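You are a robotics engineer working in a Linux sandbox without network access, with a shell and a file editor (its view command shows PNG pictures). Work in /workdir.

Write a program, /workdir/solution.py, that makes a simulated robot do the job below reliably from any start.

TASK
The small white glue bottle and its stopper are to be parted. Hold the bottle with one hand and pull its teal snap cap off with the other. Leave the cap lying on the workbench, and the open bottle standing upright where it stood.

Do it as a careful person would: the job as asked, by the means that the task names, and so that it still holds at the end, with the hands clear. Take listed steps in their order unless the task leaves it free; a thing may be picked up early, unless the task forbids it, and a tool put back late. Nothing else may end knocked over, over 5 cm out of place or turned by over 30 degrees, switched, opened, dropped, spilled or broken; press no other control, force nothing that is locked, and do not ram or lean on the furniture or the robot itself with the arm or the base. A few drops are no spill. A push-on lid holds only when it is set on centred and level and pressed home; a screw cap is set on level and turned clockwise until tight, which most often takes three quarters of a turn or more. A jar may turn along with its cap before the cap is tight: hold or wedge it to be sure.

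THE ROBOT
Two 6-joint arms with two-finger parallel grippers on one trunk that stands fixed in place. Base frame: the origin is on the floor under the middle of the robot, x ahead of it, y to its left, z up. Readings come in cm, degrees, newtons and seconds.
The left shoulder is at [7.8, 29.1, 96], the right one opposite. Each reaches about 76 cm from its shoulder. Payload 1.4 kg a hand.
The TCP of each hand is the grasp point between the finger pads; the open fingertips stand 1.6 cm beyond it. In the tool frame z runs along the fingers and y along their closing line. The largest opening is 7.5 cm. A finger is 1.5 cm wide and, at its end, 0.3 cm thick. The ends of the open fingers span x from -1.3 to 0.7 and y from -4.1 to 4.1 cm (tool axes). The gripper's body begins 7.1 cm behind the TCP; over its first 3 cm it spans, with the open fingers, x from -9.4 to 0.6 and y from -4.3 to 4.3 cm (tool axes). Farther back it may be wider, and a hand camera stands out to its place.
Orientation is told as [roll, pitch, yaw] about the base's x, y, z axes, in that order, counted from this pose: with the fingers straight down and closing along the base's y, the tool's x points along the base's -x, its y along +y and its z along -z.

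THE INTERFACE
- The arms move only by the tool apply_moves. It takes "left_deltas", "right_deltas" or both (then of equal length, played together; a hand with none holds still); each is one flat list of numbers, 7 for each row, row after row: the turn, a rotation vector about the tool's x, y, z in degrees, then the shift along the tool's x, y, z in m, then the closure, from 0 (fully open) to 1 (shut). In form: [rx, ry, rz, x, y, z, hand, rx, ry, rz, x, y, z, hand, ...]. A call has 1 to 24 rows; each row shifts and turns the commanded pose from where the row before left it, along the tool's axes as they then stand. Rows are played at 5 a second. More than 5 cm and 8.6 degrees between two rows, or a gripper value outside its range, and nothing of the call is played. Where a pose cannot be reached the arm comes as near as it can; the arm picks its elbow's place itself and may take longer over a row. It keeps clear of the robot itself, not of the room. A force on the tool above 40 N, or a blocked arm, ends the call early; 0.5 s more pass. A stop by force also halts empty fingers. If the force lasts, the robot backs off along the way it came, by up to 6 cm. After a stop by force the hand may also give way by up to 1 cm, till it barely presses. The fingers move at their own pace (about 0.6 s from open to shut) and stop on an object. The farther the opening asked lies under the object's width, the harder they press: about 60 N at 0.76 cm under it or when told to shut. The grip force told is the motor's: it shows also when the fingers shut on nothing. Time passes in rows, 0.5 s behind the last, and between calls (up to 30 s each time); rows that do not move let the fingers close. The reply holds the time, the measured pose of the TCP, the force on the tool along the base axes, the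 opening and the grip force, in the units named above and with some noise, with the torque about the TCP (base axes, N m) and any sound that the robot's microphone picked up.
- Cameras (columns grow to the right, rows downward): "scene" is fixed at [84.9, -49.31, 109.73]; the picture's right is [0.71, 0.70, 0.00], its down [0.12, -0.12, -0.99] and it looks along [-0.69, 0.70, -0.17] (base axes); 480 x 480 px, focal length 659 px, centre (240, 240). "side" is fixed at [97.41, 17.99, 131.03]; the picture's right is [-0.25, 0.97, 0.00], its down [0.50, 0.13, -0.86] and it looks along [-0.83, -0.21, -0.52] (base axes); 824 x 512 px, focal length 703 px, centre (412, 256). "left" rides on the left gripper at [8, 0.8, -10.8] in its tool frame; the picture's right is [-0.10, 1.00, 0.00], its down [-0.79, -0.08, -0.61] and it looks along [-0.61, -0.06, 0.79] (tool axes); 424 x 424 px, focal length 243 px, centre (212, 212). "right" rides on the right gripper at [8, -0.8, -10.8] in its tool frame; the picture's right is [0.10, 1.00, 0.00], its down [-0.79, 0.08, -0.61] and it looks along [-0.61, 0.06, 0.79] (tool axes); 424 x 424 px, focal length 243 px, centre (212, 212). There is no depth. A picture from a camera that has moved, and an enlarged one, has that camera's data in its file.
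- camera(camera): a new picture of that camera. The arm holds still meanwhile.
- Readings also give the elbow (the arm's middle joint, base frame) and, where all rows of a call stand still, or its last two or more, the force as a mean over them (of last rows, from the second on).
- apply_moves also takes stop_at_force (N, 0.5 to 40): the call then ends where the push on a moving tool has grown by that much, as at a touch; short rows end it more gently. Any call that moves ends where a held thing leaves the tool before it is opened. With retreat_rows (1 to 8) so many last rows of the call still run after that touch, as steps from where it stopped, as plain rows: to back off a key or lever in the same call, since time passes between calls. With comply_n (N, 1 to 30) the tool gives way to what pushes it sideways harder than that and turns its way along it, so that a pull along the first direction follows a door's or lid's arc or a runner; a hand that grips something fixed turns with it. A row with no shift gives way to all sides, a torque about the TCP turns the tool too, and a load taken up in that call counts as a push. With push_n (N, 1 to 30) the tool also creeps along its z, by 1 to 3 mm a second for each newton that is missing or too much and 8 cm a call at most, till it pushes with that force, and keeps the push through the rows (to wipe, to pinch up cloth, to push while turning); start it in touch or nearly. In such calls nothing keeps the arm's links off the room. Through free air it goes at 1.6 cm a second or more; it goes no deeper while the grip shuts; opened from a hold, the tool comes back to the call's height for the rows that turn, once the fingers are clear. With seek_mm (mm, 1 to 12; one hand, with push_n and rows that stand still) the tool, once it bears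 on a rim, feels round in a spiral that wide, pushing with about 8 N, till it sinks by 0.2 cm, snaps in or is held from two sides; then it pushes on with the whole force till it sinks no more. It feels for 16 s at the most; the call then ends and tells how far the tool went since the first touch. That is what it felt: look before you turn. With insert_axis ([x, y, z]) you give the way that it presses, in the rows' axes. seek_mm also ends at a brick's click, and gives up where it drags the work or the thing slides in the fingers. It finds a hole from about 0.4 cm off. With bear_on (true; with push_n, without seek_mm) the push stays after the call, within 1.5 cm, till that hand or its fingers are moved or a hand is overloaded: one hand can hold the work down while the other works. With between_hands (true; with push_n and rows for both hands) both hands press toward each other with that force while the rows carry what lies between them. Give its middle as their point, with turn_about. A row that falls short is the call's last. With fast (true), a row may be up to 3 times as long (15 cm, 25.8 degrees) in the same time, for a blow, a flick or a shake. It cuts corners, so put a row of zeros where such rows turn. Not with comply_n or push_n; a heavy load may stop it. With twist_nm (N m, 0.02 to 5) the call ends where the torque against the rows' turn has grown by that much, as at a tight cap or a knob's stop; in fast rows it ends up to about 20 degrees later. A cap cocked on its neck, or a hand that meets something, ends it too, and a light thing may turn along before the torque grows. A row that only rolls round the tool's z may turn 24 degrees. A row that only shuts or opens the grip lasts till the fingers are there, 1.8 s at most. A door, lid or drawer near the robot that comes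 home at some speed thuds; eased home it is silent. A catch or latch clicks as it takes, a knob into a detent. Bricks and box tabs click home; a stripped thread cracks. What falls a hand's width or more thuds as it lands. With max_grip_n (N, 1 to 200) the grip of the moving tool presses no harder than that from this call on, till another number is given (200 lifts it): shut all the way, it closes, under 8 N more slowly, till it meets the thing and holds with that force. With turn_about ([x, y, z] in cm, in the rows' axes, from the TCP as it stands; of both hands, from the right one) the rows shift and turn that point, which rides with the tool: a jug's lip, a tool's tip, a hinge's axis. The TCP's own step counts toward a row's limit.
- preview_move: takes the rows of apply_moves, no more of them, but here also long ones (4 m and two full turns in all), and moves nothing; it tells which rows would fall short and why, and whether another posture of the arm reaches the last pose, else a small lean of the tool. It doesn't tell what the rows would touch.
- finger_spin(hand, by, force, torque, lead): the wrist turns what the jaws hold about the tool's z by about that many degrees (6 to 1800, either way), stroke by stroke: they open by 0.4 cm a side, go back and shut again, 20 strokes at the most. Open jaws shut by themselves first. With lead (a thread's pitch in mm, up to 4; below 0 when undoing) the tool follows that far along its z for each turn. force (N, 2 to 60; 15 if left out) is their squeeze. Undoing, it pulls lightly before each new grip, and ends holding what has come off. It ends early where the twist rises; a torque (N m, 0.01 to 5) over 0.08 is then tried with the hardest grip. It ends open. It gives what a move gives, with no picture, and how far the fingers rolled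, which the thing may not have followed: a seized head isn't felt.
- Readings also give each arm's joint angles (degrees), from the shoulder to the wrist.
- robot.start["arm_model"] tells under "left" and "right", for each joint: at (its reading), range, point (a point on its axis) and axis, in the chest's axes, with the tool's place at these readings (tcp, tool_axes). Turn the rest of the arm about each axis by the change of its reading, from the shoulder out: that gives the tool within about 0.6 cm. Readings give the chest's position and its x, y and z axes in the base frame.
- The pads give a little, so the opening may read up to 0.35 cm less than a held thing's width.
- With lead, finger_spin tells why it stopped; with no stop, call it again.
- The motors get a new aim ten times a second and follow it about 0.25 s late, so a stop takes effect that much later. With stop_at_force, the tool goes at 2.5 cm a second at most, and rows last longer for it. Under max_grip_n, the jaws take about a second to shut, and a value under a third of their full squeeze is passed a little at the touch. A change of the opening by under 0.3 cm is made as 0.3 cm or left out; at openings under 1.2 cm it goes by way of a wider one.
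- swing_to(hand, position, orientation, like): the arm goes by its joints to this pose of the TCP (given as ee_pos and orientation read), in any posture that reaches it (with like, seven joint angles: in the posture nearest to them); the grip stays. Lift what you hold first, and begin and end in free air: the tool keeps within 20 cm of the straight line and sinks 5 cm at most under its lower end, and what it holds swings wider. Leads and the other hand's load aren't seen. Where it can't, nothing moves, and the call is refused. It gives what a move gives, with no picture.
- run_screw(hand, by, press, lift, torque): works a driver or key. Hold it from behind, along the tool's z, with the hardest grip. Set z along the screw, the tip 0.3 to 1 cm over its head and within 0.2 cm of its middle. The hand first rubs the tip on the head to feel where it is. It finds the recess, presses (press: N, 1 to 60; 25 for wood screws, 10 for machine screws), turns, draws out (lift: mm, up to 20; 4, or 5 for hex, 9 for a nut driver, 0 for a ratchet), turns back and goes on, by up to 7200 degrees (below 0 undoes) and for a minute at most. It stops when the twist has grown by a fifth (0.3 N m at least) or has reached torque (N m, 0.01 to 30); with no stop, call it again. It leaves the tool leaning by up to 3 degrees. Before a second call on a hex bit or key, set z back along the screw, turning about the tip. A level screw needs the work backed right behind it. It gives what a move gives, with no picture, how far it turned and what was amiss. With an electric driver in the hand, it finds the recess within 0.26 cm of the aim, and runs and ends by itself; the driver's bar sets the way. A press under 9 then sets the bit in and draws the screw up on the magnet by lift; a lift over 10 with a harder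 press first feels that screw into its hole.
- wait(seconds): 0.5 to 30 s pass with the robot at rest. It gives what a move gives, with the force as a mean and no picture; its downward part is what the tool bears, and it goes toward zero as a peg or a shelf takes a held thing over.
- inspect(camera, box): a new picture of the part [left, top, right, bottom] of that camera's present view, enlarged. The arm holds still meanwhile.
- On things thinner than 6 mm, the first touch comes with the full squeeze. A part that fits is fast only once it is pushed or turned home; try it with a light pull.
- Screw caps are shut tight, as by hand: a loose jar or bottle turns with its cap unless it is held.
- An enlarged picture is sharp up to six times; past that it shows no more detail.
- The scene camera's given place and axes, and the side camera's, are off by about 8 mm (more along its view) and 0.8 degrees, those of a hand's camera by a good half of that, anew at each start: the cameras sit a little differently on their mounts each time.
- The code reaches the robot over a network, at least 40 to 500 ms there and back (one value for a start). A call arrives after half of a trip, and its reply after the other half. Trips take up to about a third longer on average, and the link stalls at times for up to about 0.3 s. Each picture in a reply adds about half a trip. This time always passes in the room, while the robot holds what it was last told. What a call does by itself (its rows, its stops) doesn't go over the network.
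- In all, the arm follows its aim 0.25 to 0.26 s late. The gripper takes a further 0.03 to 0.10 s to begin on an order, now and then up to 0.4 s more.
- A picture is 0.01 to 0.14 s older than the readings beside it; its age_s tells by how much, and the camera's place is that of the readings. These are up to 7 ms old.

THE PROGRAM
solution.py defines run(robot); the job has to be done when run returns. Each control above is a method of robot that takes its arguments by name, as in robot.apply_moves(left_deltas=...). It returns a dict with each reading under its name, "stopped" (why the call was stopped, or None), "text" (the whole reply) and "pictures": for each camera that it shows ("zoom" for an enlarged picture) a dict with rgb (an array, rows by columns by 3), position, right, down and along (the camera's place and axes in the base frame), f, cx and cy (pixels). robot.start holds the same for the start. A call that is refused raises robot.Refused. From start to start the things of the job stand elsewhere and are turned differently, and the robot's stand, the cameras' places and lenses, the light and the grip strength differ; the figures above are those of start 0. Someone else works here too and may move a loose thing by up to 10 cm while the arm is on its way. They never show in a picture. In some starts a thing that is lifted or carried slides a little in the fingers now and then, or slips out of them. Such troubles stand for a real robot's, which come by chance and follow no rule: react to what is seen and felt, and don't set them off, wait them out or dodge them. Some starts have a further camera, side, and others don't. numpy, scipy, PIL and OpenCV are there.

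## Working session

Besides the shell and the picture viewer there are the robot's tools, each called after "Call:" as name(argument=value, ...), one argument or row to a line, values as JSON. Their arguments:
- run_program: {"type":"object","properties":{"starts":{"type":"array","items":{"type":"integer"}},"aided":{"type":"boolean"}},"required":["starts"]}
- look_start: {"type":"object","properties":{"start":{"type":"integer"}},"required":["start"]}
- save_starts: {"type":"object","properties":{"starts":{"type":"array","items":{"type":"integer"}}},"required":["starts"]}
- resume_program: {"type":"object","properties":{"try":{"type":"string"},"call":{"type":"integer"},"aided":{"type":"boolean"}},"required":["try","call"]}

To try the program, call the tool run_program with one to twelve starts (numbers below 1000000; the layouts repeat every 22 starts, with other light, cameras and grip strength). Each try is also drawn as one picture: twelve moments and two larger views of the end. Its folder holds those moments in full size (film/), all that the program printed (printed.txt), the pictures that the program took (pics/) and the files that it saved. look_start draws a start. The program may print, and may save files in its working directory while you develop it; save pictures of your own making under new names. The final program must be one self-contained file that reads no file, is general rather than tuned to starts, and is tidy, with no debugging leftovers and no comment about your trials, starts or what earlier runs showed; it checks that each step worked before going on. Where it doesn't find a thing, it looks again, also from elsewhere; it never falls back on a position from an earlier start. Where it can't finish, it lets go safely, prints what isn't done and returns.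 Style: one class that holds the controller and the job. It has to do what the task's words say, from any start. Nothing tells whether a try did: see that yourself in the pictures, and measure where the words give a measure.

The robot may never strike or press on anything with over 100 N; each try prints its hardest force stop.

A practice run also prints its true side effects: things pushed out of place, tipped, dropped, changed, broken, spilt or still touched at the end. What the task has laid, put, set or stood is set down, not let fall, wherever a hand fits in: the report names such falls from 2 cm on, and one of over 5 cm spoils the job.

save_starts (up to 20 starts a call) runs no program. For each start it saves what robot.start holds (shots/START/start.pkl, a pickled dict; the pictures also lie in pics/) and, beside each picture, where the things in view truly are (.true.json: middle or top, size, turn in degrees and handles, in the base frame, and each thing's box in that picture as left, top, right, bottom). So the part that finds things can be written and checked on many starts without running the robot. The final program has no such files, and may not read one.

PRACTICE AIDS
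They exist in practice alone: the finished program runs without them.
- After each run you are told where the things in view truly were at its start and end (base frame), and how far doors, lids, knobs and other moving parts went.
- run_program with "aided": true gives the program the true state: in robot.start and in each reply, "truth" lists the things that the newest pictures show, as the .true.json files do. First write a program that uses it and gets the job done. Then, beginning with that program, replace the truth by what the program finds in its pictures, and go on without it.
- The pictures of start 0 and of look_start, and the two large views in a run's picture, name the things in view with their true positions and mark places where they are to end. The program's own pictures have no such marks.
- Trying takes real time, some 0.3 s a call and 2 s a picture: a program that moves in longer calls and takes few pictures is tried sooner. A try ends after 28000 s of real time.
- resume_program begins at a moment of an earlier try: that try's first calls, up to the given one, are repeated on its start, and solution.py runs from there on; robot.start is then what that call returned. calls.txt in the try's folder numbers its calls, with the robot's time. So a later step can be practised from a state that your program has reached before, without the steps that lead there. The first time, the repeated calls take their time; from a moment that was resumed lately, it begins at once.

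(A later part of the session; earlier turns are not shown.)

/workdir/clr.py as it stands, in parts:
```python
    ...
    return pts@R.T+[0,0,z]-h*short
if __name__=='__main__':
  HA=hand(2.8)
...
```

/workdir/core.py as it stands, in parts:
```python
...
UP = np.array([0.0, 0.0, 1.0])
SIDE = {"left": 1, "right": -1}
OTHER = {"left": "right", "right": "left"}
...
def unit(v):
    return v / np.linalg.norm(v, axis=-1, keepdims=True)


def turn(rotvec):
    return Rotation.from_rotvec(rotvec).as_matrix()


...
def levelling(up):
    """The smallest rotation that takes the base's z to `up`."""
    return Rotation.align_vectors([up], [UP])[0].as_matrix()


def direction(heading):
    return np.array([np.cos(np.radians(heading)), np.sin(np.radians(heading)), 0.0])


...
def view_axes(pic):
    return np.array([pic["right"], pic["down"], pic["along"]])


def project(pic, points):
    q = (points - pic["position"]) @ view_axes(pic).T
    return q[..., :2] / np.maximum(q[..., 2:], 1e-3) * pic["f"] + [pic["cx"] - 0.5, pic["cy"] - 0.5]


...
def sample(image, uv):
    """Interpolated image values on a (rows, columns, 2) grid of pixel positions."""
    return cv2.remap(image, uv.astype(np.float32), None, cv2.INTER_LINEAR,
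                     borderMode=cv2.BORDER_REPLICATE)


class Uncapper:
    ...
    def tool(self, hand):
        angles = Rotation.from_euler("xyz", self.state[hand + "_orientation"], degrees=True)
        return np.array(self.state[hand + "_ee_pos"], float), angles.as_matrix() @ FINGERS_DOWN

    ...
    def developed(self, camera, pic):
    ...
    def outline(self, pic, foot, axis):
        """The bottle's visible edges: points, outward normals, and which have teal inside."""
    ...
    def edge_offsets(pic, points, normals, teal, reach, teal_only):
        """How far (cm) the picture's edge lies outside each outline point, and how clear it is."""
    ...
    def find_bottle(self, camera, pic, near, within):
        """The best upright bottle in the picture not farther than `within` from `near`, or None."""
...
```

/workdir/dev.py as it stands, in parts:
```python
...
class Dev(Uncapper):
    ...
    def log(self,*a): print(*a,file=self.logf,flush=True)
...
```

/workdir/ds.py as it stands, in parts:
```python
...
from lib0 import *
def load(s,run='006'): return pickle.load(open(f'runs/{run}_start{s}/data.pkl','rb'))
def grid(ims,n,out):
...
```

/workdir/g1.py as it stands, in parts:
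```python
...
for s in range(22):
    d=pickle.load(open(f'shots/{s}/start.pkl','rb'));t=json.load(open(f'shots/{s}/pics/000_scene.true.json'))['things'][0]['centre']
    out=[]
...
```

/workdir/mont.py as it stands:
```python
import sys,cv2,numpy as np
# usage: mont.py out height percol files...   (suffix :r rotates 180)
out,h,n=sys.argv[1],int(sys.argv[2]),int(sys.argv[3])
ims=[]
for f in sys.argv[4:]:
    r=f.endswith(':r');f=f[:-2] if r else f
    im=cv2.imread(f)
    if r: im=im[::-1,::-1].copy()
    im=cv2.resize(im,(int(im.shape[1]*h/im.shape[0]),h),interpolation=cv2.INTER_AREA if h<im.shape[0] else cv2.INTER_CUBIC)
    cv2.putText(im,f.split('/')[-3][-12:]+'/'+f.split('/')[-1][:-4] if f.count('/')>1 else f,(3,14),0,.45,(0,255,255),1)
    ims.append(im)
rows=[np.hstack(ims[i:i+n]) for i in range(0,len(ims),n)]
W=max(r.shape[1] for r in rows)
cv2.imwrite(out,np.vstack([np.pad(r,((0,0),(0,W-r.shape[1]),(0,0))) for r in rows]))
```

View /workdir/pics/a.png

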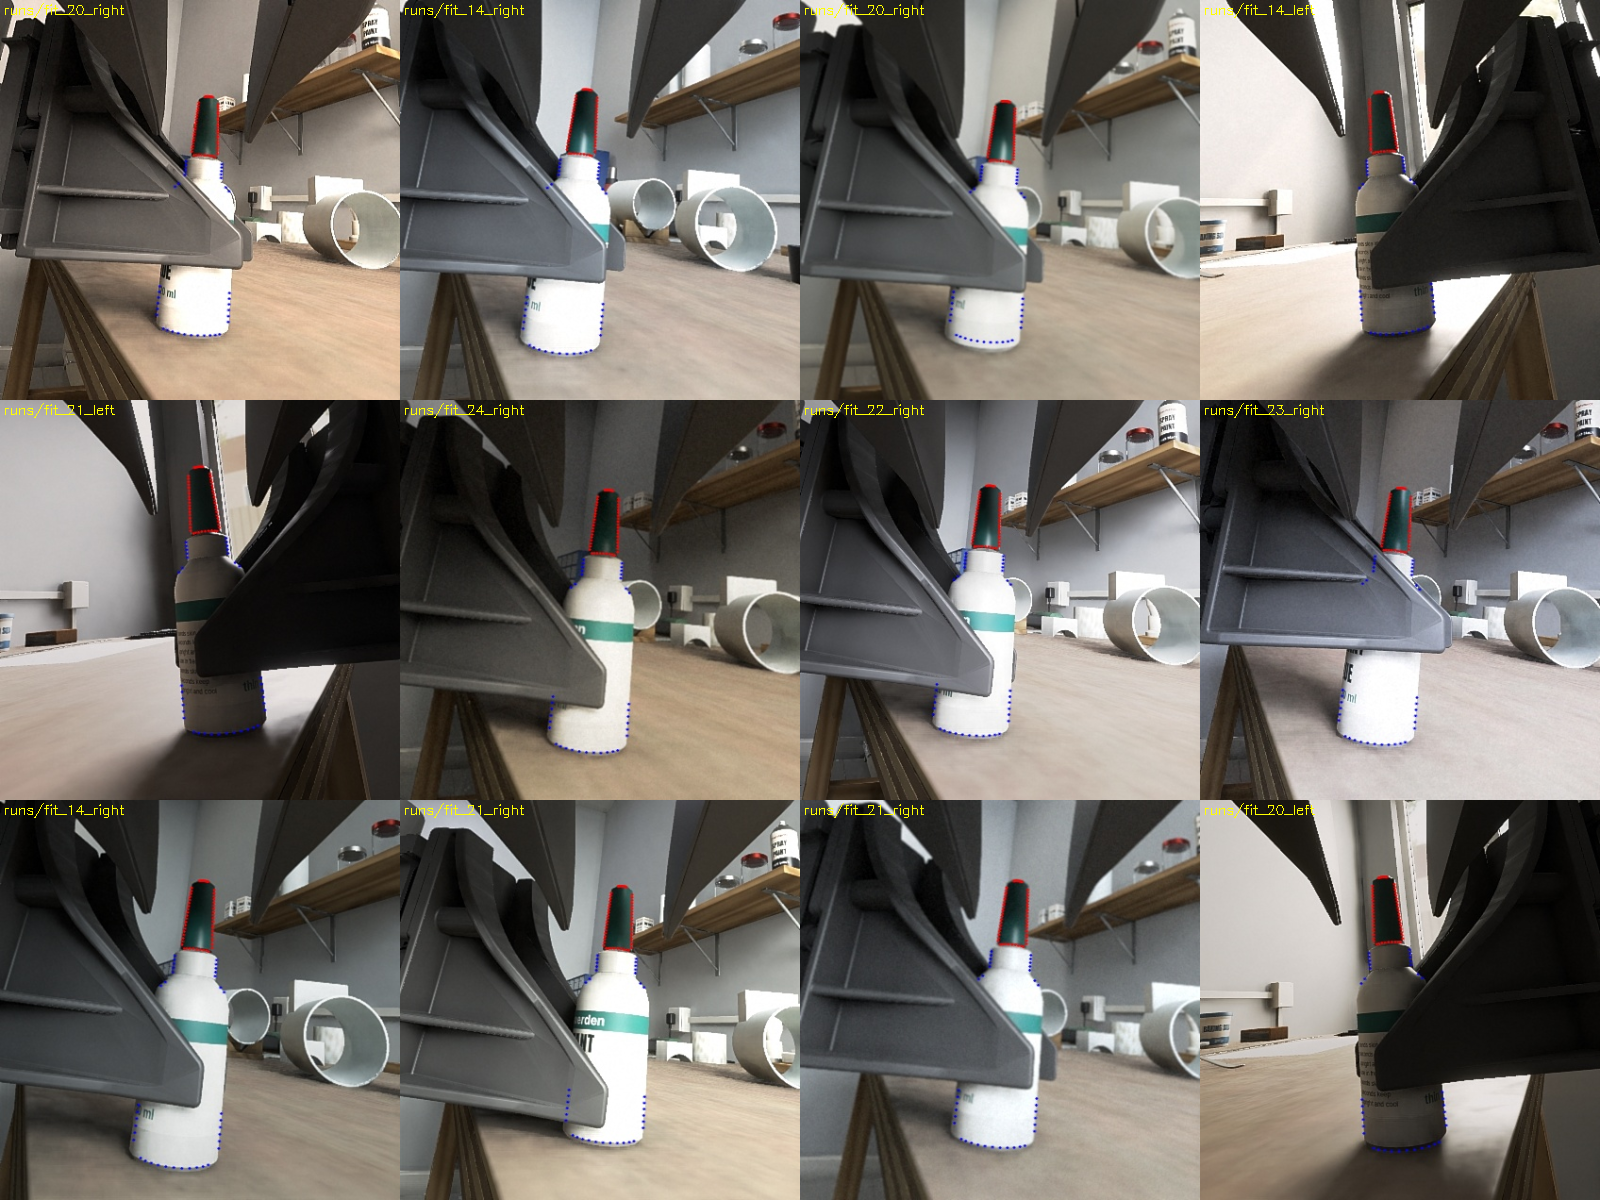

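```bash
cd /workdir && grep CAL runs/014_start{5,12,14,10,11,13}/log.txt; python mont.py pics/a.png 600 3 runs/014_start5/fit_17_left.jpg runs/014_start12/fit_20_left.jpg runs/014_start12/fit_35_left.jpg runs/014_start14/fit_18_left.jpg runs/014_start10/fit_21_left.jpg runs/014_start11/fit_19_left.jpg; for s in 5 10 11 14; do echo $s; awk '/== grasp left bottle -40/{f=1} /== grasp right cap/{f=0} f' runs/014_start$s/log.txt | cut -c1-130 | tail -14; done
```

```text
runs/014_start5/log.txt:CAL left True [ 0.5  -0.09 -0.33]
runs/014_start5/log.txt:CAL right True [ 0.03  0.38 -0.74]
runs/014_start12/log.txt:CAL left True [ 0.08 -0.15 -0.39]
runs/014_start12/log.txt:CAL right True [-0.31 -0.    0.41]
runs/014_start14/log.txt:CAL left True [ 0.5  -0.23 -0.2 ]
runs/014_start14/log.txt:CAL right True [-0.12  0.32  0.25]
runs/014_start10/log.txt:CAL left True [-0.11  0.08  0.25]
runs/014_start10/log.txt:CAL right True [-0.33  0.23  0.07]
runs/014_start11/log.txt:CAL left True [0.36 0.46 0.11]
runs/014_start11/log.txt:CAL right True [ 0.11 -0.32 -0.37]
runs/014_start13/log.txt:CAL left True [ 0.15 -0.41 -0.01]
runs/014_start13/log.txt:CAL right True [-0.44 -0.12  0.86]
5
mv l t60 [57.27 -8.84 84.73] lag [-0.03  0.14  0.53] [-0.1  0.1  0.2] F [-3.0, 3.3, 3.8] gap 7.49 0.0 q5 -63.7 
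  placed [ 0.11 -0.09  0.12]
FIT 15 left ('0.74', array([ 62.4 , -12.43,  79.03]), 'd', array([ 0.62, -0.19,  0.59]), array([-0.4, -3.7]), 'teal 0.25 0.31 -0.1
mv l t62 [ 60.15 -10.92  84.51] lag [0.05 0.04 0.91] [-1.  -0.3  0.1] F [-4.5, 3.5, 3.5] gap 7.49 0.0 q5 -57.1 
mv l t63 [ 60.17 -10.85  84.19] lag [0.15 0.02 0.96] [-0.8 -0.7 -0.1] F [-1.9, 0.9, 1.9] gap 7.49 0.0 q5 -56.2 
  placed [ 0.1  -0.02  0.06]
FIT 16 left ('0.77', array([ 62.03, -12.14,  78.99]), 'd', array([-0.41,  0.35, -0.04]), array([-0.9, -3.1]), 'teal 0.23 0.30 -0.0
mv l t64 [ 61.51 -12.03  83.58] lag [0.08 0.05 0.95] [-0.1 -0.6 -0.2] F [-5.5, 4.6, 3.6] gap 7.49 0.0 q5 -53.0 
  placed [-0.07  0.03 -0.01]
FIT 17 left ('0.83', array([ 62.3 , -12.35,  79.23]), 'd', array([ 0.07, -0.07,  0.24]), array([-3.1, -1.5]), 'teal 0.25 0.29 -0.0
mv l t66 [ 61.71 -12.11  80.55] lag [-0.01  0.03  0.09] [0.8 0.5 0. ] F [-4.3, 3.8, 2.8] gap 7.49 0.0 q5 -57.6 
mv l t67 [ 61.84 -12.15  81.4 ] lag [ 0.02 -0.04  0.08] [0.3 0.2 0.1] F [-2.1, 2.6, 2.7] gap 7.49 0.1 q5 -59.6 
  placed [ 0.04 -0.07 -0.01]
mv l t71 [ 61.85 -12.16  81.51] lag [ 0.03 -0.05  0.19] [ 0.2  0.1 -0. ] F [-1.2, 0.7, 1.0] gap 2.66 17.0 q5 -59.7 
10
mv l t58 [59.02 -4.03 83.41] lag [0.04 0.05 0.62] [-0.3 -0.7 -0.2] F [-2.3, 2.5, 2.2] gap 7.49 0.1 q5 -66.5 
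  placed [ 0.05 -0.04  0.03]
FIT 20 left ('0.90', array([61.1 , -5.95, 78.27]), 'd', array([-0.04, -0.09, -0.01]), array([ 1.5, -0.6]), 'teal 0.26 0.26 -0.19')
mv l t60 [60.9  -5.64 83.07] lag [0.1  0.09 0.81] [-0.2 -0.4 -0.3] F [-2.6, 1.6, 4.2] gap 7.49 0.0 q5 -62.4 
mv l t61 [60.75 -5.66 82.55] lag [0.02 0.1  0.48] [-0.2  0.  -0.1] F [-1.5, 1.0, 2.1] gap 7.49 0.0 q5 -63.0 
mv l t62 [60.83 -5.63 82.62] lag [0.01 0.15 0.23] [-0.1  0.   0.1] F [-1.1, 0.9, 0.8] gap 7.49 0.0 q5 -63.2 
mv l t63 [60.88 -5.66 82.65] lag [ 0.05  0.17 -0.  ] [0.1 0.2 0.1] F [0.0, 0.3, 1.4] gap 7.49 0.1 q5 -63.0 
  placed [ 0.04  0.02 -0.23]
FIT 21 left ('0.95', array([61.13, -5.87, 78.23]), 'd', array([-0.01,  0.1 , -0.03]), array([ 1. , -0.5]), 'teal 0.28 0.25 -0.15')
mv l t64 [60.85 -5.7  80.75] lag [0.12 0.03 0.3 ] [0.1 0.4 0.1] F [-2.7, 1.7, 3.2] gap 7.49 0.0 q5 -65.6 
mv l t65 [60.87 -5.6  80.62] lag [ 0.2  -0.    0.48] [-0.1  0.2  0.2] F [-1.9, 1.6, 3.4] gap 7.49 0.0 q5 -66.3 
mv l t66 [60.78 -5.61 80.48] lag [ 0.19 -0.05  0.52] [-0.1 -0.3  0. ] F [-1.7, 1.1, 1.6] gap 7.49 0.1 q5 -66.7 
  placed [-0.01 -0.05  0.04]
mv l t70 [60.71 -5.62 80.34] lag [ 0.12 -0.06  0.38] [-0.2 -0.3  0. ] F [-0.9, 0.1, 2.5] gap 2.7 16.5 q5 -67.0 
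11
  placed [-0.1  -0.08 -0.15]
FIT 17 left ('0.80', array([ 54.1 , -13.6 ,  80.98]), 'd', array([-0.64,  0.34, -0.16]), array([-1.4,  0.9]), 'teal 0.26 0.32 -0.0
mv l t63 [ 51.54 -11.53  86.06] lag [-0.31  0.25  0.32] [ 0.4 -0.  -0.1] F [-2.9, 2.9, 4.1] gap 7.5 0.1 q5 -72.8 
mv l t64 [ 51.77 -11.72  85.93] lag [-0.22  0.12  0.36] [ 0.2 -0.5 -0.2] F [-2.2, 2.3, 2.6] gap 7.5 0.0 q5 -72.9 
  placed [ 0.09 -0.13  0.04]
FIT 18 left ('0.74', array([ 54.02, -13.58,  80.79]), 'd', array([-0.13,  0.07, -0.19]), array([-1.9,  1.6]), 'teal 0.28 0.27 -0.0
mv l t66 [ 53.55 -13.06  85.64] lag [-0.15  0.19  0.64] [-0.1 -0.8  0.1] F [-0.5, -0.3, -0.5] gap 7.5 0.1 q5 -70.1 
mv l t67 [ 53.49 -13.19  85.36] lag [-0.14  0.13  0.64] [-0.3 -0.8  0.3] F [-3.0, 3.1, 3.1] gap 7.5 0.1 q5 -70.0 
  placed [ 0.01 -0.06 -0.  ]
FIT 19 left ('0.93', array([ 53.9 , -13.57,  80.53]), 'd', array([-0.17, -0.  , -0.26]), array([-2.5,  1.4]), 'teal 0.29 0.28 -0.0
mv l t69 [ 53.48 -13.21  82.23] lag [-0.08  0.12  0.16] [0.1 0.1 0.2] F [-3.4, 2.2, 3.4] gap 7.5 0.1 q5 -72.0 
mv l t70 [ 53.46 -13.33  82.68] lag [-0.04 -0.02  0.14] [-0.1  0.2  0.1] F [1.3, 0.0, 0.2] gap 7.5 0.2 q5 -72.9 
  placed [ 0.04 -0.14 -0.03]
mv l t74 [ 53.43 -13.35  82.68] lag [-0.07 -0.04  0.14] [ 0.1  0.  -0. ] F [1.1, -0.2, -0.5] gap 2.72 15.8 q5 -72.9 
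14
mv l t67 [ 61.45 -17.23  83.3 ] lag [ 0.04 -0.26 -0.14] [-0.1 -0.3  0.3] F [2.7, -3.4, -1.2] gap 7.49 0.1 q5 -46.0 
mv l t68 [ 61.12 -17.04  82.63] lag [-0.24 -0.11 -1.46] [0.8 0.6 0.1] F [4.7, -5.1, -4.4] gap 7.49 0.1 q5 -46.2 
  placed [-0.28  0.15 -1.32]
FIT 17 left ('0.94', array([ 61.63, -17.  ,  79.02]), 'd', array([-0.25,  0.29, -0.34]), array([-1.3, -2.7]), 'teal 0.30 0.17 -0.0
mv l t69 [ 61.16 -16.85  83.83] lag [-0.23 -0.06 -1.24] [ 0.6  0.9 -0.1] F [4.3, -5.6, -2.9] gap 7.49 0.0 q5 -46.9 
mv l t70 [ 61.13 -16.85  83.78] lag [-0.25 -0.01 -1.08] [ 0.6  1.2 -0.3] F [1.9, -2.2, -2.9] gap 7.49 0.0 q5 -47.0 
  placed [-0.02  0.05  0.16]
FIT 18 left ('0.86', array([ 61.84, -17.24,  79.22]), 'd', array([ 0.2 , -0.18,  0.2 ]), array([-1.3, -2. ]), 'teal 0.31 0.24 -0.0
mv l t72 [ 61.59 -17.15  83.2 ] lag [-0.07 -0.17  0.7 ] [-0.  -0.1 -0.3] F [-5.5, 4.0, 3.4] gap 7.49 0.1 q5 -48.8 
mv l t73 [ 61.43 -17.    81.05] lag [-0.05 -0.17  0.33] [ 0.2 -0.3 -0.2] F [-5.4, 4.9, 3.7] gap 7.49 0.0 q5 -48.7 
mv l t74 [ 61.41 -16.99  80.97] lag [-0.04 -0.17 -0.12] [ 0.3 -0.3 -0.1] F [7.5, -7.1, -6.2] gap 7.49 0.0 q5 -48.7 
mv l t75 [ 61.33 -16.88  80.75] lag [-0.12 -0.05 -0.79] [0.6 0.  0. ] F [7.0, -6.8, -6.5] gap 7.49 0.0 q5 -48.7 
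  placed [-0.08  0.11 -0.67]
mv l t79 [ 61.21 -16.85  80.58] lag [-0.24 -0.02 -0.96] [0.8 0.3 0.1] F [7.0, -5.4, -0.6] gap 2.7 16.1 q5 -48.7 
```

View /workdir/pics/a.png

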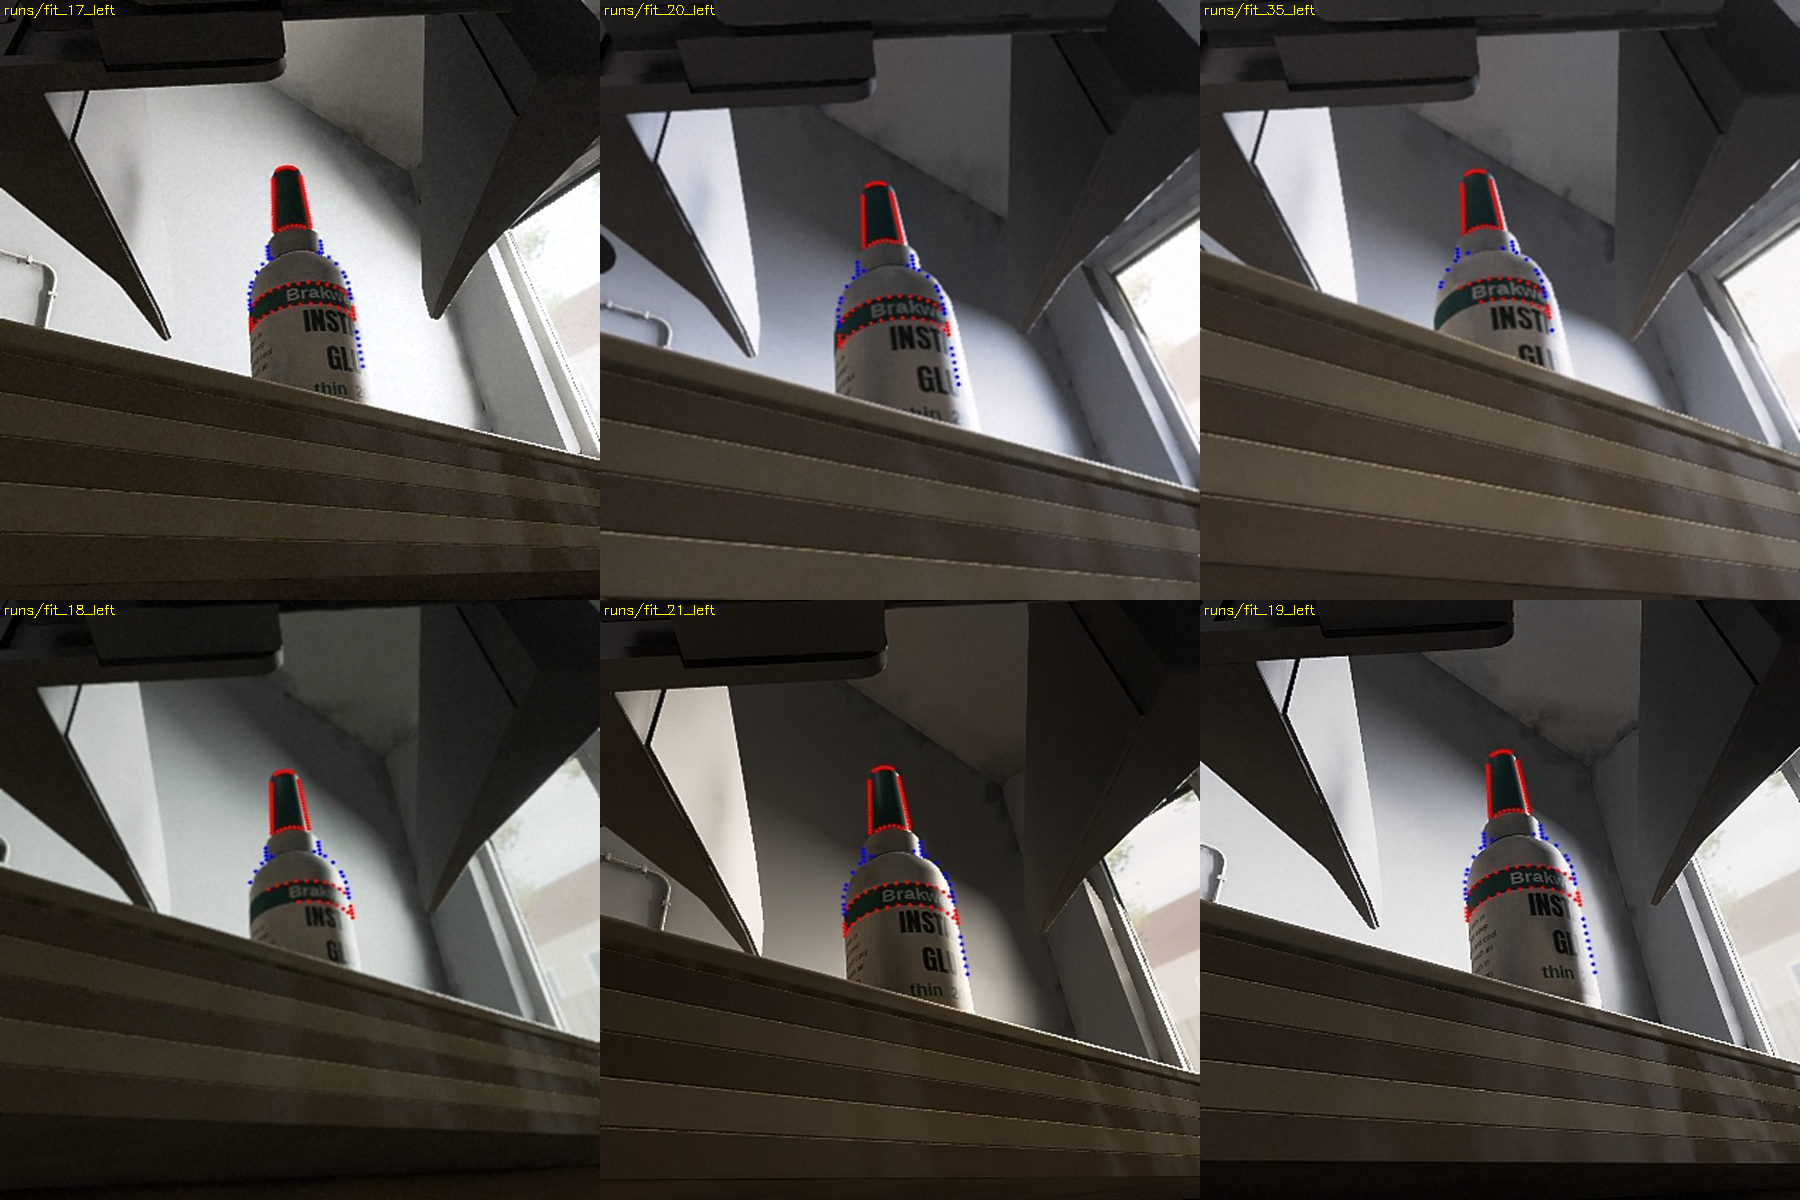

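```bash
cd /workdir && ls runs/014_start12/pics | head -20; cat runs/014_start12/pics/$(ls runs/014_start12/pics | grep json | sed -n 12p); ls *.py
```

```text
000_left.json
000_left.png
000_right.json
000_right.png
000_scene.json
000_scene.png
000_side.json
000_side.png
001_scene.json
001_scene.png
002_zoom.json
002_zoom.png
004_zoom.json
004_zoom.png
007_zoom.json
007_zoom.png
009_zoom.json
009_zoom.png
010_right.json
010_right.png
{"position": [44.6, -15.83, 88.02], "right": [-0.4227, 0.9043, -0.0595], "down": [0.0187, 0.0744, 0.997], "along": [0.9061, 0.4204, -0.0484], "f": 517.8, "cx": 220.5, "cy": 247.2, "age_s": 0.047}clr.py
core.py
core_v0.py
dev.py
ds.py
exp1.py
exp2.py
exp3.py
exp4.py
exp5.py
exp6.py
g1.py
kin.py
lib0.py
mont.py
ov.py
solution.py
t1.py
t2.py
t3.py
t4.py
tail.py
vis.py
```

```bash
cd /workdir && cat > rp.py <<'E'
import re,glob,json,pickle,numpy as np,cv2,importlib,sys
from PIL import Image
import core
from core import *
np.set_printoptions(precision=2,suppress=True,linewidth=220)
class FakeRobot: pass
def arr(s): return [np.array(eval('['+m+']')) for m in re.findall(r'array\(\[(.*?)\]\)',s)]
def load(run,s,cls=None):
    d=f'runs/{run}_start{s}'
    r=FakeRobot();r.start=pickle.load(open(f'shots/{s}/start.pkl','rb'))
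    u=(cls or core.Uncapper)(r)
    files=[f for f in sorted(glob.glob(d+'/pics/*.png')) if '/000_' not in f]
    L=open(d+'/log.txt').read().split('\n')
    mount={}
    for l in L:
        m=re.match(r'CAL (\w+) True \[(.*)\]',l)
        if m:mount[m[1]]=np.array(m[2].split(),float)
    def pic(n,cam):
        f=files[n-1];p={k:(np.array(v) if isinstance(v,list) else v) for k,v in json.load(open(f[:-3]+'json')).items()}
        p['rgb']=np.array(Image.open(f).convert('RGB'))
        if cam in SIDE:
            v=r.start['pictures'][cam];M=view_axes(v)@u.tool(cam)[1]
            T=view_axes(p).T@M
            p['position']=p['position']+T@mount[cam];p['T']=T
        return u.developed('scene',p)
    return u,L,pic
def fits(L,a,b=None):
    out=[]
    for k,l in enumerate(L[a:b]):
        if l.startswith('FIT') and 'None' not in l:
            w=l.split();A=arr(l);t=np.radians(A[2])
            out.append(dict(n=int(w[1]),cam=w[2],foot=A[0],up=np.r_[t,np.sqrt(1-t@t)],line=a+k))
    return out
def mvpos(l): return np.array(re.search(r'\[(.*?)\]',l)[1].split(),float)
S=(5,6,7,8,9,10,11,12,13,14,15,17)
def section(L):
    j=[k for k,l in enumerate(L) if l.startswith('== grasp') and ' 2.2 ' in l][0]
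    i=[k for k,l in enumerate(L) if l.startswith('== grasp') and ' cap ' in l][0]
    dep=[float(re.search(r'\(([-\d.]+)\)',l)[1]) for l in L[:j] if l.startswith('EDGE (')][-1]
    return j,i,dep
if __name__=='__main__':
    ims=[]
    for s in S:
        u,L,pic=load('014',s);j,i,dep=section(L)
        f=fits(L,i)[2];p=pic(f['n'],f['cam'])
        hh=-40*SIDE[OTHER[f['cam']]]
        lv=levelling(f['up']);fw=lv@direction(hh);sd=lv@direction(hh+90*SIDE[f['cam']])
        a,z=np.meshgrid(np.arange(-4,4,.02),np.arange(8,-1,-.02))
        P=f['foot']+a[...,None]*fw+z[...,None]*f['up']+1.65*sd
        im=sample(p['rgb'],project(p,P)).astype(float);im=(255*(im/255)**.6).astype(np.uint8)[...,::-1].copy()
        for k in range(-4,5):cv2.line(im,(200+50*k,0),(200+50*k,450),(0,0,255) if k==0 else (0,200,255),1)
        for k in range(0,8):cv2.line(im,(0,400-50*k),(400,400-50*k),(0,0,255) if k==0 else (0,200,255),1)
        cv2.putText(im,str(s),(5,25),0,.9,(0,255,0),2);ims.append(im)
    cv2.imwrite('pics/a.png',np.vstack([np.hstack(ims[k:k+4]) for k in(0,4,8)]))
E
python rp.py
```

```text
(no output)
```

View /workdir/pics/a.png

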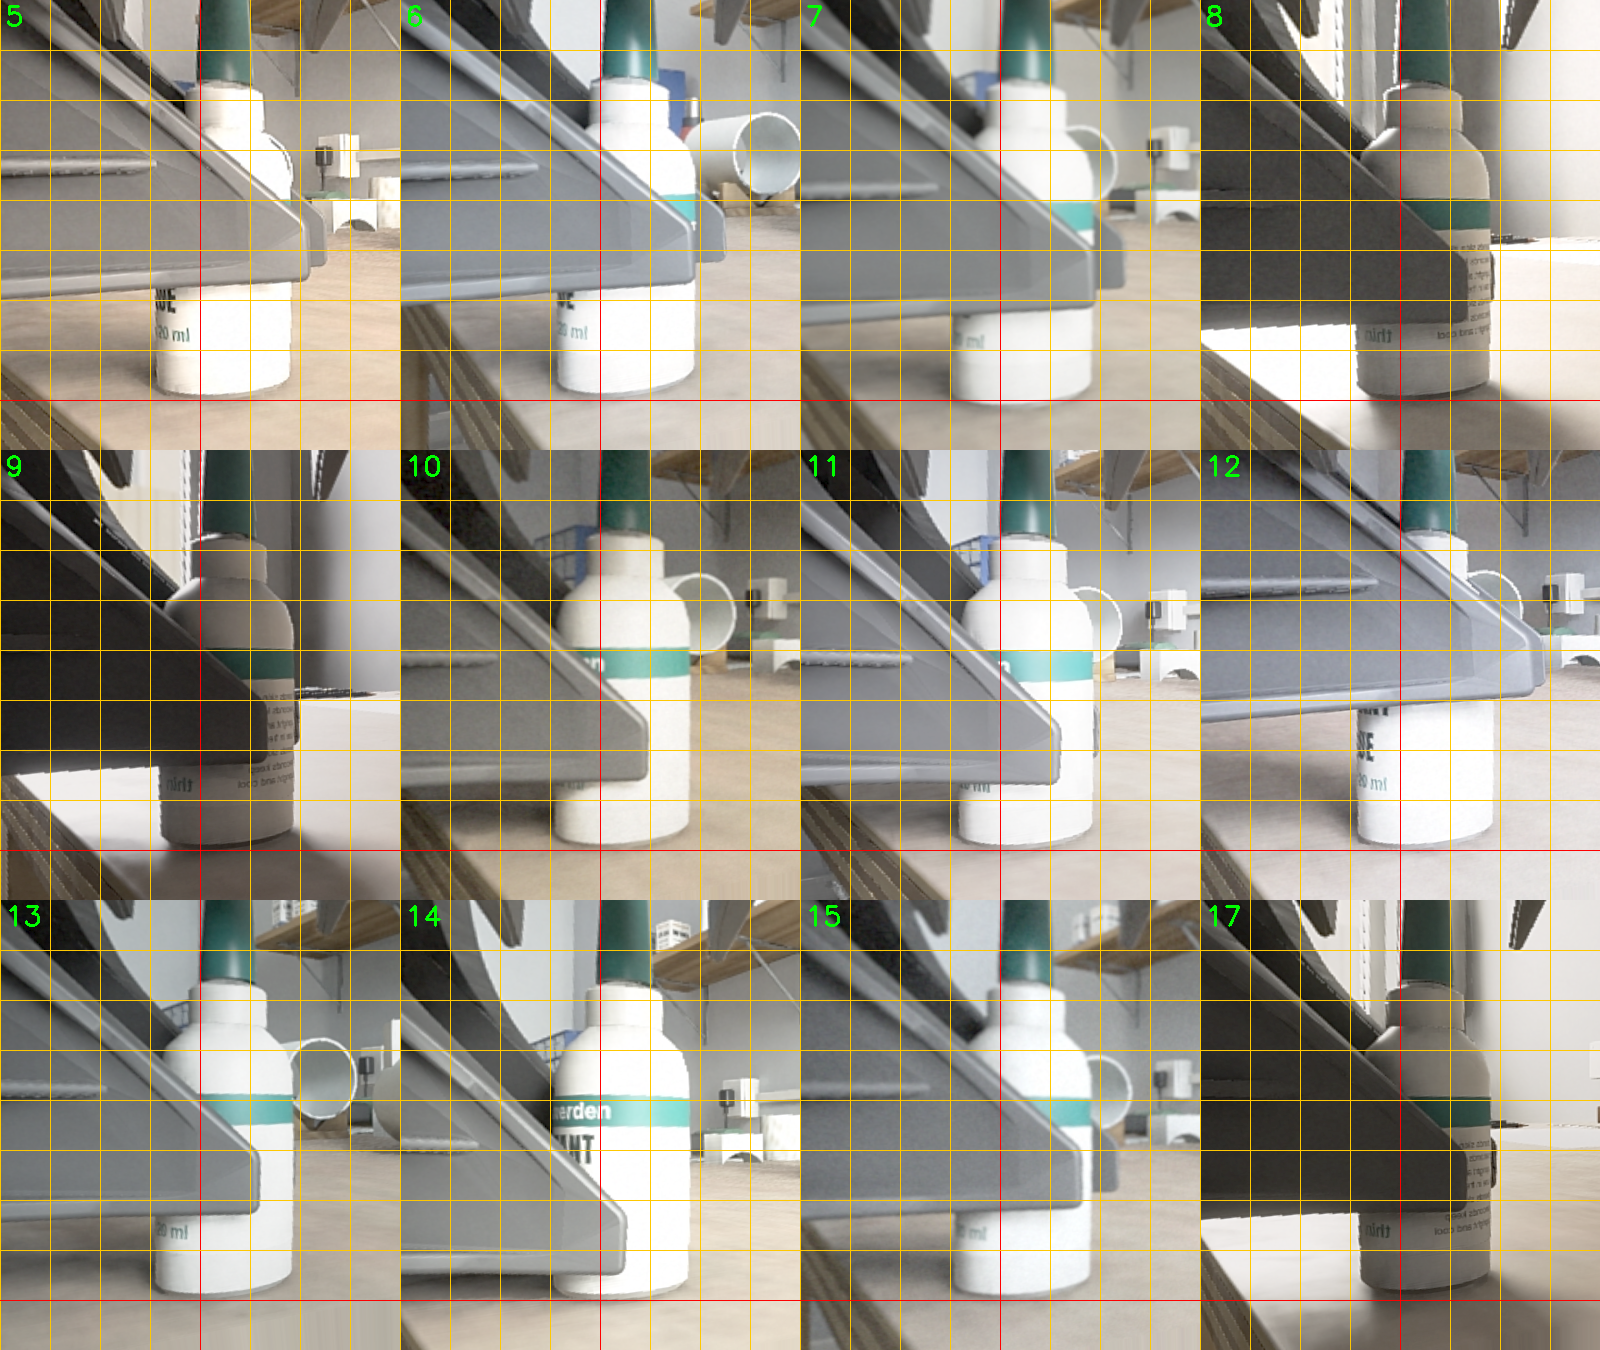

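```bash
cd /workdir && cat > rp2.py <<'E'
from rp import *
TR={5:(2.15,2.45),6:(1.85,2.4),7:(1.85,1.9),8:(1.33,1.6),9:(1.33,1.75),10:(.95,1.42),11:(1.2,1.35),12:(2.68,3.15),13:(1.2,1.78),14:(.52,.53),15:(1.63,1.83),17:(1.33,1.8)}
class V(core.Uncapper):
    girth=1e-4;leanv=0.05;rangesd=None
    def fit_bottle(self, pic, foot, up, lean):
        lean=self.leanv
        axis, middle = up, 5.5 if self.capped else 3.5
        for stage, reach in enumerate((0.7, 0.5, 0.3, 0.2, 0.2, 0.14, 0.1, 0.08, 0.08)):
            points, normals, teal = self.outline(pic, foot, axis)
            teal_only = stage < 4
            if teal.sum() < 15:
                return 0.0, foot, axis
            if teal_only:
                points, normals, teal = points[teal], normals[teal], teal[teal]
            offsets, clarity, scale = self.edge_offsets(pic, points, normals, teal, reach, teal_only)
            pivot = foot + middle * axis
            first = unit(np.cross(axis, pivot - pic["position"]))
            tilts = np.array([first, np.cross(axis, first)])
            side=((points-pivot)@first)*(normals@first)
            jacobian = np.c_[normals, np.cross(points - pivot, normals) @ tilts.T,side]
            prior = np.diag([0.02] * 3 + [lean ** -2] * 2+[self.girth**-2])
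            upright = np.r_[0, 0, 0, tilts @ np.cross(axis, up),0]
            change, spread = np.zeros(6), max(reach / 3, 0.67 / scale, 0.025)
            for _ in range(5):
                weights = clarity / (1 + ((offsets - jacobian @ change) / spread) ** 2) ** 2 / (2.5 * spread) ** 2
                weighted = jacobian.T * weights
                change = np.linalg.solve(weighted @ jacobian + prior, weighted @ offsets + prior @ upright)
            axis = turn(change[3:5] @ tilts) @ axis
            foot = pivot + change[:3] - middle * axis
        self.g=change[5]
        good = (np.abs(offsets - jacobian @ change) < max(0.06, 1 / scale)) & (clarity > 0.25)
        return (2 * good[teal].mean() + good[~teal].sum() / max((~teal).sum(), 10)) / 3, foot, axis
D={}
for s in S:
    u,L,pic=load('014',s,V);j,i,dep=section(L);F=fits(L,j,i)
    D[s]=(u,dep,F,[pic(f['n'],f['cam']) for f in F],mvpos(L[i-1]))
def ev(verbose=False,sticky=True,**k):
    E=[]
    for s in S:
        u,dep,F,P,fin=D[s];u.__dict__.update(k);u.depth=dep;cam=F[0]['cam'];u.up[cam]=UP;hh=-40*SIDE[cam]
        row=[]
        for f,p in zip(F,P):
            if not sticky:u.up[cam]=UP
            r=u.find_bottle(cam,p,f['foot'],6)
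            if r is None:row.append('   none   ');continue
            _,foot,up=r;u.up[cam]=up
            lv=levelling(up);d=fin-foot
            e=np.array([d@lv@direction(hh)+1.6,d@up-.6])-TR[s]
            row.append('%5.2f %5.2f t%4.1f|'%(*e,np.degrees(up@direction(hh))))
        E.append(e)
        if verbose:print('%2d'%s,*row)
    E=np.array(E);print(k,sticky,'mean',E.mean(0),'sd',E.std(0),'max',np.abs(E-E.mean(0)).max(0))
if __name__=='__main__':
    ev(True,girth=1e-4,leanv=.05)
    ev(True,girth=.1,leanv=.05)
    for g in(1e-4,.03,.1,.3):
        for l in(.02,.05,.1):
            for st in(True,False):ev(sticky=st,girth=g,leanv=l)
E
python rp2.py
```

```text
 5 -0.68  0.01 t 1.7| -1.24 -0.60 t 2.1| -0.73 -0.52 t 1.3| -1.00 -0.77 t-1.6|
 6 -2.25 -0.03 t 0.1| -1.39 -0.78 t-1.3| -1.28 -0.90 t-3.5| -0.91 -0.84 t-2.8|
 7 -0.81 -0.05 t 0.1| -0.02 -0.02 t 0.5| -0.97 -0.45 t 0.0| -0.71 -0.35 t-3.1|
 8 -0.67 -0.52 t 0.8| -0.08 -0.23 t-0.4|  0.02 -0.16 t-1.1| -0.19 -0.19 t-2.0|
 9  0.07  0.17 t 2.5|  0.50  0.35 t 4.3|  0.45  0.30 t 3.7| -0.03 -0.13 t 2.4| -0.30 -0.30 t 1.5|
10 -0.52  0.02 t 1.3|  0.14  0.03 t 2.1|  0.11  0.05 t 1.6|  0.14  0.08 t 1.1|
11 -0.90 -0.40 t 0.4| -0.83 -0.40 t 1.2| -0.81 -0.39 t 0.2| -0.22 -0.22 t-1.6| -0.12 -0.03 t-2.5|  0.00  0.23 t-2.8|
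12 -2.17  0.92 t 0.0| -0.68  0.59 t-0.2| -0.11  0.57 t 1.9| -1.30 -0.43 t 2.4| -1.49 -1.08 t 1.0| -1.49 -1.50 t 1.0| -1.50 -1.39 t 0.5|
13 -0.53 -0.01 t 1.7|  0.13 -0.13 t 2.2|  0.09 -0.14 t 1.6| -0.02 -0.19 t 0.7|
14 -0.72  0.14 t 0.4|  0.18  0.01 t 0.7|  0.24  0.09 t 0.5|  0.68  0.47 t 0.9|  0.35  0.24 t 0.4|
15 -0.23  0.19 t 1.8| -1.33 -0.52 t 1.7| -0.73 -0.54 t-0.1| -0.49 -0.56 t-1.0| -0.59 -0.70 t-1.2|
17 -0.90 -0.31 t-1.1|  0.03 -0.23 t 0.0|  0.12  0.00 t-0.0| -0.13 -0.06 t-1.0|
{'girth': 0.0001, 'leanv': 0.05} True mean [-0.4  -0.35] sd [0.52 0.47] max [1.1  1.03]
 5 -0.67  0.01 t 1.8| -0.66 -0.34 t 2.6| -0.07 -0.14 t 1.8| -0.33 -0.32 t 0.6|
 6 -0.54 -0.21 t 1.4| -0.35 -0.31 t 2.1|  0.23 -0.07 t 1.9|  0.12 -0.13 t 1.3|
 7 -0.80 -0.05 t 0.2| -0.26 -0.12 t-0.4| -0.15 -0.04 t-0.6| -0.28 -0.08 t-1.7|
 8 -1.15 -0.51 t-1.5| -0.57 -0.39 t-2.2| -0.30 -0.34 t-2.1| -0.27 -0.24 t-2.3|
 9 -0.01  0.18 t 2.9| -0.28 -0.00 t 1.9| -0.17 -0.08 t 2.2| -0.13 -0.19 t 2.0| -0.23 -0.25 t 1.7|
10 -0.52  0.02 t 1.3| -0.26 -0.13 t 0.8| -0.22 -0.11 t 0.5| -0.21 -0.16 t 0.0|
11 -0.79 -0.39 t-0.1| -0.93 -0.40 t 0.7| -0.76 -0.39 t 0.4| -0.05 -0.16 t-1.1| -0.12 -0.04 t-1.0|  0.01  0.23 t-2.7|
12 -1.96  0.88 t 0.5| -2.31  0.54 t 0.8| -1.28  0.77 t 1.8| -1.10 -0.31 t 2.9| -0.79 -0.57 t 3.0| -0.95 -1.03 t 2.7| -0.87 -0.90 t 2.5|
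13 -0.52 -0.01 t 1.8| -0.07 -0.21 t 1.5| -0.27 -0.33 t 0.5|  0.10 -0.11 t 1.0|
14 -0.72  0.14 t 0.5| -0.08 -0.09 t-0.0| -0.12 -0.08 t-0.5|  0.11  0.05 t-0.6|  0.02  0.03 t-0.6|
15 -0.22  0.19 t 1.9| -0.00  0.01 t 1.6|  0.01 -0.13 t 0.9| -0.15 -0.32 t 0.1| -0.42 -0.59 t-0.6|
17 -0.93 -0.31 t-1.1| -0.35 -0.40 t-1.2| -0.36 -0.26 t-1.5| -0.37 -0.22 t-1.8|
{'girth': 0.1, 'leanv': 0.05} True mean [-0.23 -0.23] sd [0.26 0.28] max [0.64 0.67]
{'girth': 0.0001, 'leanv': 0.02} True mean [-0.31 -0.31] sd [0.45 0.44] max [1.18 1.07]
{'girth': 0.0001, 'leanv': 0.02} False mean [-0.36 -0.32] sd [0.47 0.46] max [1.16 1.06]
{'girth': 0.0001, 'leanv': 0.05} True mean [-0.4  -0.35] sd [0.52 0.47] max [1.1  1.03]
{'girth': 0.0001, 'leanv': 0.05} False mean [-0.58 -0.46] sd [0.5  0.45] max [0.92 0.91]
{'girth': 0.0001, 'leanv': 0.1} True mean [-1.07 -0.7 ] sd [0.79 0.42] max [1.88 0.76]
{'girth': 0.0001, 'leanv': 0.1} False mean [-1.03 -0.69] sd [0.69 0.44] max [1.54 0.92]
{'girth': 0.03, 'leanv': 0.02} True mean [-0.32 -0.3 ] sd [0.43 0.42] max [1.21 1.1 ]
{'girth': 0.03, 'leanv': 0.02} False mean [-0.29 -0.26] sd [0.48 0.45] max [1.24 1.1 ]
{'girth': 0.03, 'leanv': 0.05} True mean [-0.37 -0.33] sd [0.42 0.41] max [1.09 1.01]
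{'girth': 0.03, 'leanv': 0.05} False mean [-0.49 -0.41] sd [0.47 0.43] max [0.99 0.95]
{'girth': 0.03, 'leanv': 0.1} True mean [-1.15 -0.75] sd [0.62 0.32] max [1.57 0.59]
{'girth': 0.03, 'leanv': 0.1} False mean [-0.9  -0.63] sd [0.6  0.42] max [1.2  0.82]
{'girth': 0.1, 'leanv': 0.02} True mean [-0.2  -0.21] sd [0.44 0.41] max [1.22 1.12]
{'girth': 0.1, 'leanv': 0.02} False mean [-0.22 -0.21] sd [0.49 0.45] max [1.26 1.11]
{'girth': 0.1, 'leanv': 0.05} True mean [-0.23 -0.23] sd [0.26 0.28] max [0.64 0.67]
{'girth': 0.1, 'leanv': 0.05} False mean [-0.3  -0.28] sd [0.4  0.39] max [1.08 1.  ]
{'girth': 0.1, 'leanv': 0.1} True mean [-0.58 -0.45] sd [0.36 0.27] max [0.88 0.53]
{'girth': 0.1, 'leanv': 0.1} False mean [-0.63 -0.48] sd [0.46 0.37] max [1.1  0.65]
{'girth': 0.3, 'leanv': 0.02} True mean [-0.1  -0.12] sd [0.5  0.48] max [1.23 1.13]
{'girth': 0.3, 'leanv': 0.02} False mean [-0.14 -0.15] sd [0.56 0.53] max [1.34 1.18]
{'girth': 0.3, 'leanv': 0.05} True mean [-0.21 -0.2 ] sd [0.24 0.22] max [0.47 0.44]
{'girth': 0.3, 'leanv': 0.05} False mean [-0.23 -0.23] sd [0.43 0.42] max [1.13 1.03]
{'girth': 0.3, 'leanv': 0.1} True mean [-0.59 -0.45] sd [0.37 0.28] max [1.03 0.63]
{'girth': 0.3, 'leanv': 0.1} False mean [-0.43 -0.35] sd [0.52 0.39] max [1.37 0.8 ]
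```

```bash
cd /workdir && cat > rp3.py <<'E'
from rp2 import *
import collections
R=collections.defaultdict(list)
for s in S:
    u,L,pic=load('014',s,V);j,i,dep=section(L)
    F=fits(L,0)
    for f in F:
        k=f['line'];secs=[l for l in L[:k] if l.startswith('==')];f['sec']=secs[-1]
        f['capped']=not any(l.startswith('== lay_cap') for l in secs)
        e=[float(re.search(r'\(([-\d.]+)\)',l)[1]) for l in L[:k] if l.startswith('EDGE (')];f['dep']=e[-1] if e else 0
        f['pic']=pic(f['n'],f['cam'])
        f['kind']=('scene' if f['cam']=='scene' else 'cap' if ' cap ' in f['sec'] else 'hold' if ' 2.2 ' in f['sec'] else 'carry' if 'grasp' in f['sec'] else 'measure')+('' if f['capped'] else '_open')
    for g in(1e-4,.1,.2,.3):
        u.girth=g;u.up={c:UP for c in u.up};prev=None
        for f in F:
            u.capped=f['capped'];u.depth=f['dep'];u.held={};cam=f['cam']
            if f['kind']=='cap':u.holder=OTHER[cam];u.held={u.holder:'bottle'}
            r=u.find_bottle(cam,f['pic'],f['foot']+np.random.randn(3)*.3,14)
            if r is None:R[f['kind'],g].append((0,np.nan,np.nan,np.nan));prev=None;continue
            u.up[cam]=r[2];m=r[1]+5*r[2];los=unit(m-f['pic']['position'])
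            same=prev is not None and prev[0]==f['sec'] and f['line']-prev[2]<8
            R[f['kind'],g].append((r[0],(m-prev[1])@los if same else np.nan,(m-f['foot']-5*f['up'])@los,np.degrees(np.linalg.norm(r[2][:2]))))
            prev=(f['sec'],m,f['line'])
for k in sorted(R):
    a=np.array(R[k]);print(k,len(a),'none',(a[:,0]==0).sum(),'score mean %.2f p5 %.2f'%(a[:,0].mean(),np.percentile(a[:,0],5)),'drift rms %.2f'%np.sqrt(np.nanmean(a[:,1]**2)),'shift %.2f +- %.2f'%(np.nanmean(a[:,2]),np.nanstd(a[:,2])),'tilt %.1f'%np.nanmean(a[:,3]))
E
python rp3.py 2>&1 | grep -v Warn
```

```text
  a=np.array(R[k]);print(k,len(a),'none',(a[:,0]==0).sum(),'score mean %.2f p5 %.2f'%(a[:,0].mean(),np.percentile(a[:,0],5)),'drift rms %.2f'%np.sqrt(np.nanmean(a[:,1]**2)),'shift %.2f +- %.2f'%(np.nanmean(a[:,2]),np.nanstd(a[:,2])),'tilt %.1f'%np.nanmean(a[:,3]))
('cap', 0.0001) 54 none 0 score mean 0.93 p5 0.85 drift rms 0.60 shift 0.01 +- 0.06 tilt 3.5
('cap', 0.1) 54 none 0 score mean 0.95 p5 0.91 drift rms 0.58 shift 0.06 +- 0.14 tilt 3.7
('cap', 0.2) 54 none 0 score mean 0.95 p5 0.90 drift rms 0.58 shift 0.06 +- 0.14 tilt 3.7
('cap', 0.3) 54 none 0 score mean 0.96 p5 0.91 drift rms 0.58 shift 0.06 +- 0.14 tilt 3.7
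('carry', 0.0001) 36 none 0 score mean 0.91 p5 0.83 drift rms 0.22 shift -0.00 +- 0.01 tilt 2.3
('carry', 0.1) 36 none 0 score mean 0.96 p5 0.89 drift rms 0.18 shift 0.11 +- 0.15 tilt 2.7
('carry', 0.2) 36 none 0 score mean 0.96 p5 0.89 drift rms 0.18 shift 0.11 +- 0.15 tilt 2.7
('carry', 0.3) 36 none 0 score mean 0.96 p5 0.89 drift rms 0.18 shift 0.11 +- 0.15 tilt 2.7
('carry_open', 0.0001) 36 none 0 score mean 0.94 p5 0.89 drift rms 0.19 shift 0.01 +- 0.04 tilt 3.4
('carry_open', 0.1) 36 none 0 score mean 0.96 p5 0.88 drift rms 0.15 shift 0.41 +- 0.25 tilt 3.0
('carry_open', 0.2) 36 none 0 score mean 0.95 p5 0.83 drift rms 0.34 shift 0.53 +- 0.34 tilt 3.1
('carry_open', 0.3) 36 none 0 score mean 0.92 p5 0.79 drift rms 0.37 shift 0.69 +- 0.46 tilt 2.9
('hold', 0.0001) 62 none 0 score mean 0.82 p5 0.68 drift rms 0.87 shift 0.01 +- 0.62 tilt 2.4
('hold', 0.1) 62 none 0 score mean 0.83 p5 0.72 drift rms 0.51 shift -0.29 +- 0.76 tilt 2.6
('hold', 0.2) 62 none 0 score mean 0.83 p5 0.66 drift rms 0.54 shift -0.33 +- 0.78 tilt 2.8
('hold', 0.3) 62 none 2 score mean 0.80 p5 0.68 drift rms 0.49 shift -0.35 +- 0.79 tilt 2.8
('measure', 0.0001) 24 none 0 score mean 0.88 p5 0.85 drift rms 1.23 shift -0.03 +- 0.11 tilt 2.2
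('measure', 0.1) 24 none 0 score mean 0.96 p5 0.91 drift rms 0.09 shift 0.27 +- 0.40 tilt 2.5
('measure', 0.2) 24 none 0 score mean 0.96 p5 0.91 drift rms 0.24 shift 0.27 +- 0.42 tilt 2.5
('measure', 0.3) 24 none 0 score mean 0.96 p5 0.91 drift rms 0.24 shift 0.27 +- 0.42 tilt 2.5
('measure_open', 0.0001) 12 none 0 score mean 0.94 p5 0.91 drift rms nan shift -0.03 +- 0.09 tilt 3.4
('measure_open', 0.1) 12 none 0 score mean 0.96 p5 0.90 drift rms nan shift 0.68 +- 0.31 tilt 2.9
('measure_open', 0.2) 12 none 0 score mean 0.97 p5 0.92 drift rms nan shift 0.68 +- 0.35 tilt 2.8
('measure_open', 0.3) 12 none 0 score mean 0.95 p5 0.84 drift rms nan shift 0.86 +- 0.52 tilt 2.6
('scene', 0.0001) 27 none 0 score mean 0.83 p5 0.73 drift rms 4.45 shift -0.65 +- 1.05 tilt 1.3
('scene', 0.1) 27 none 0 score mean 0.84 p5 0.71 drift rms 4.77 shift 0.34 +- 1.55 tilt 0.7
('scene', 0.2) 27 none 0 score mean 0.84 p5 0.71 drift rms 4.77 shift 0.40 +- 1.59 tilt 0.8
('scene', 0.3) 27 none 0 score mean 0.84 p5 0.71 drift rms 4.79 shift 0.41 +- 1.59 tilt 0.8
```

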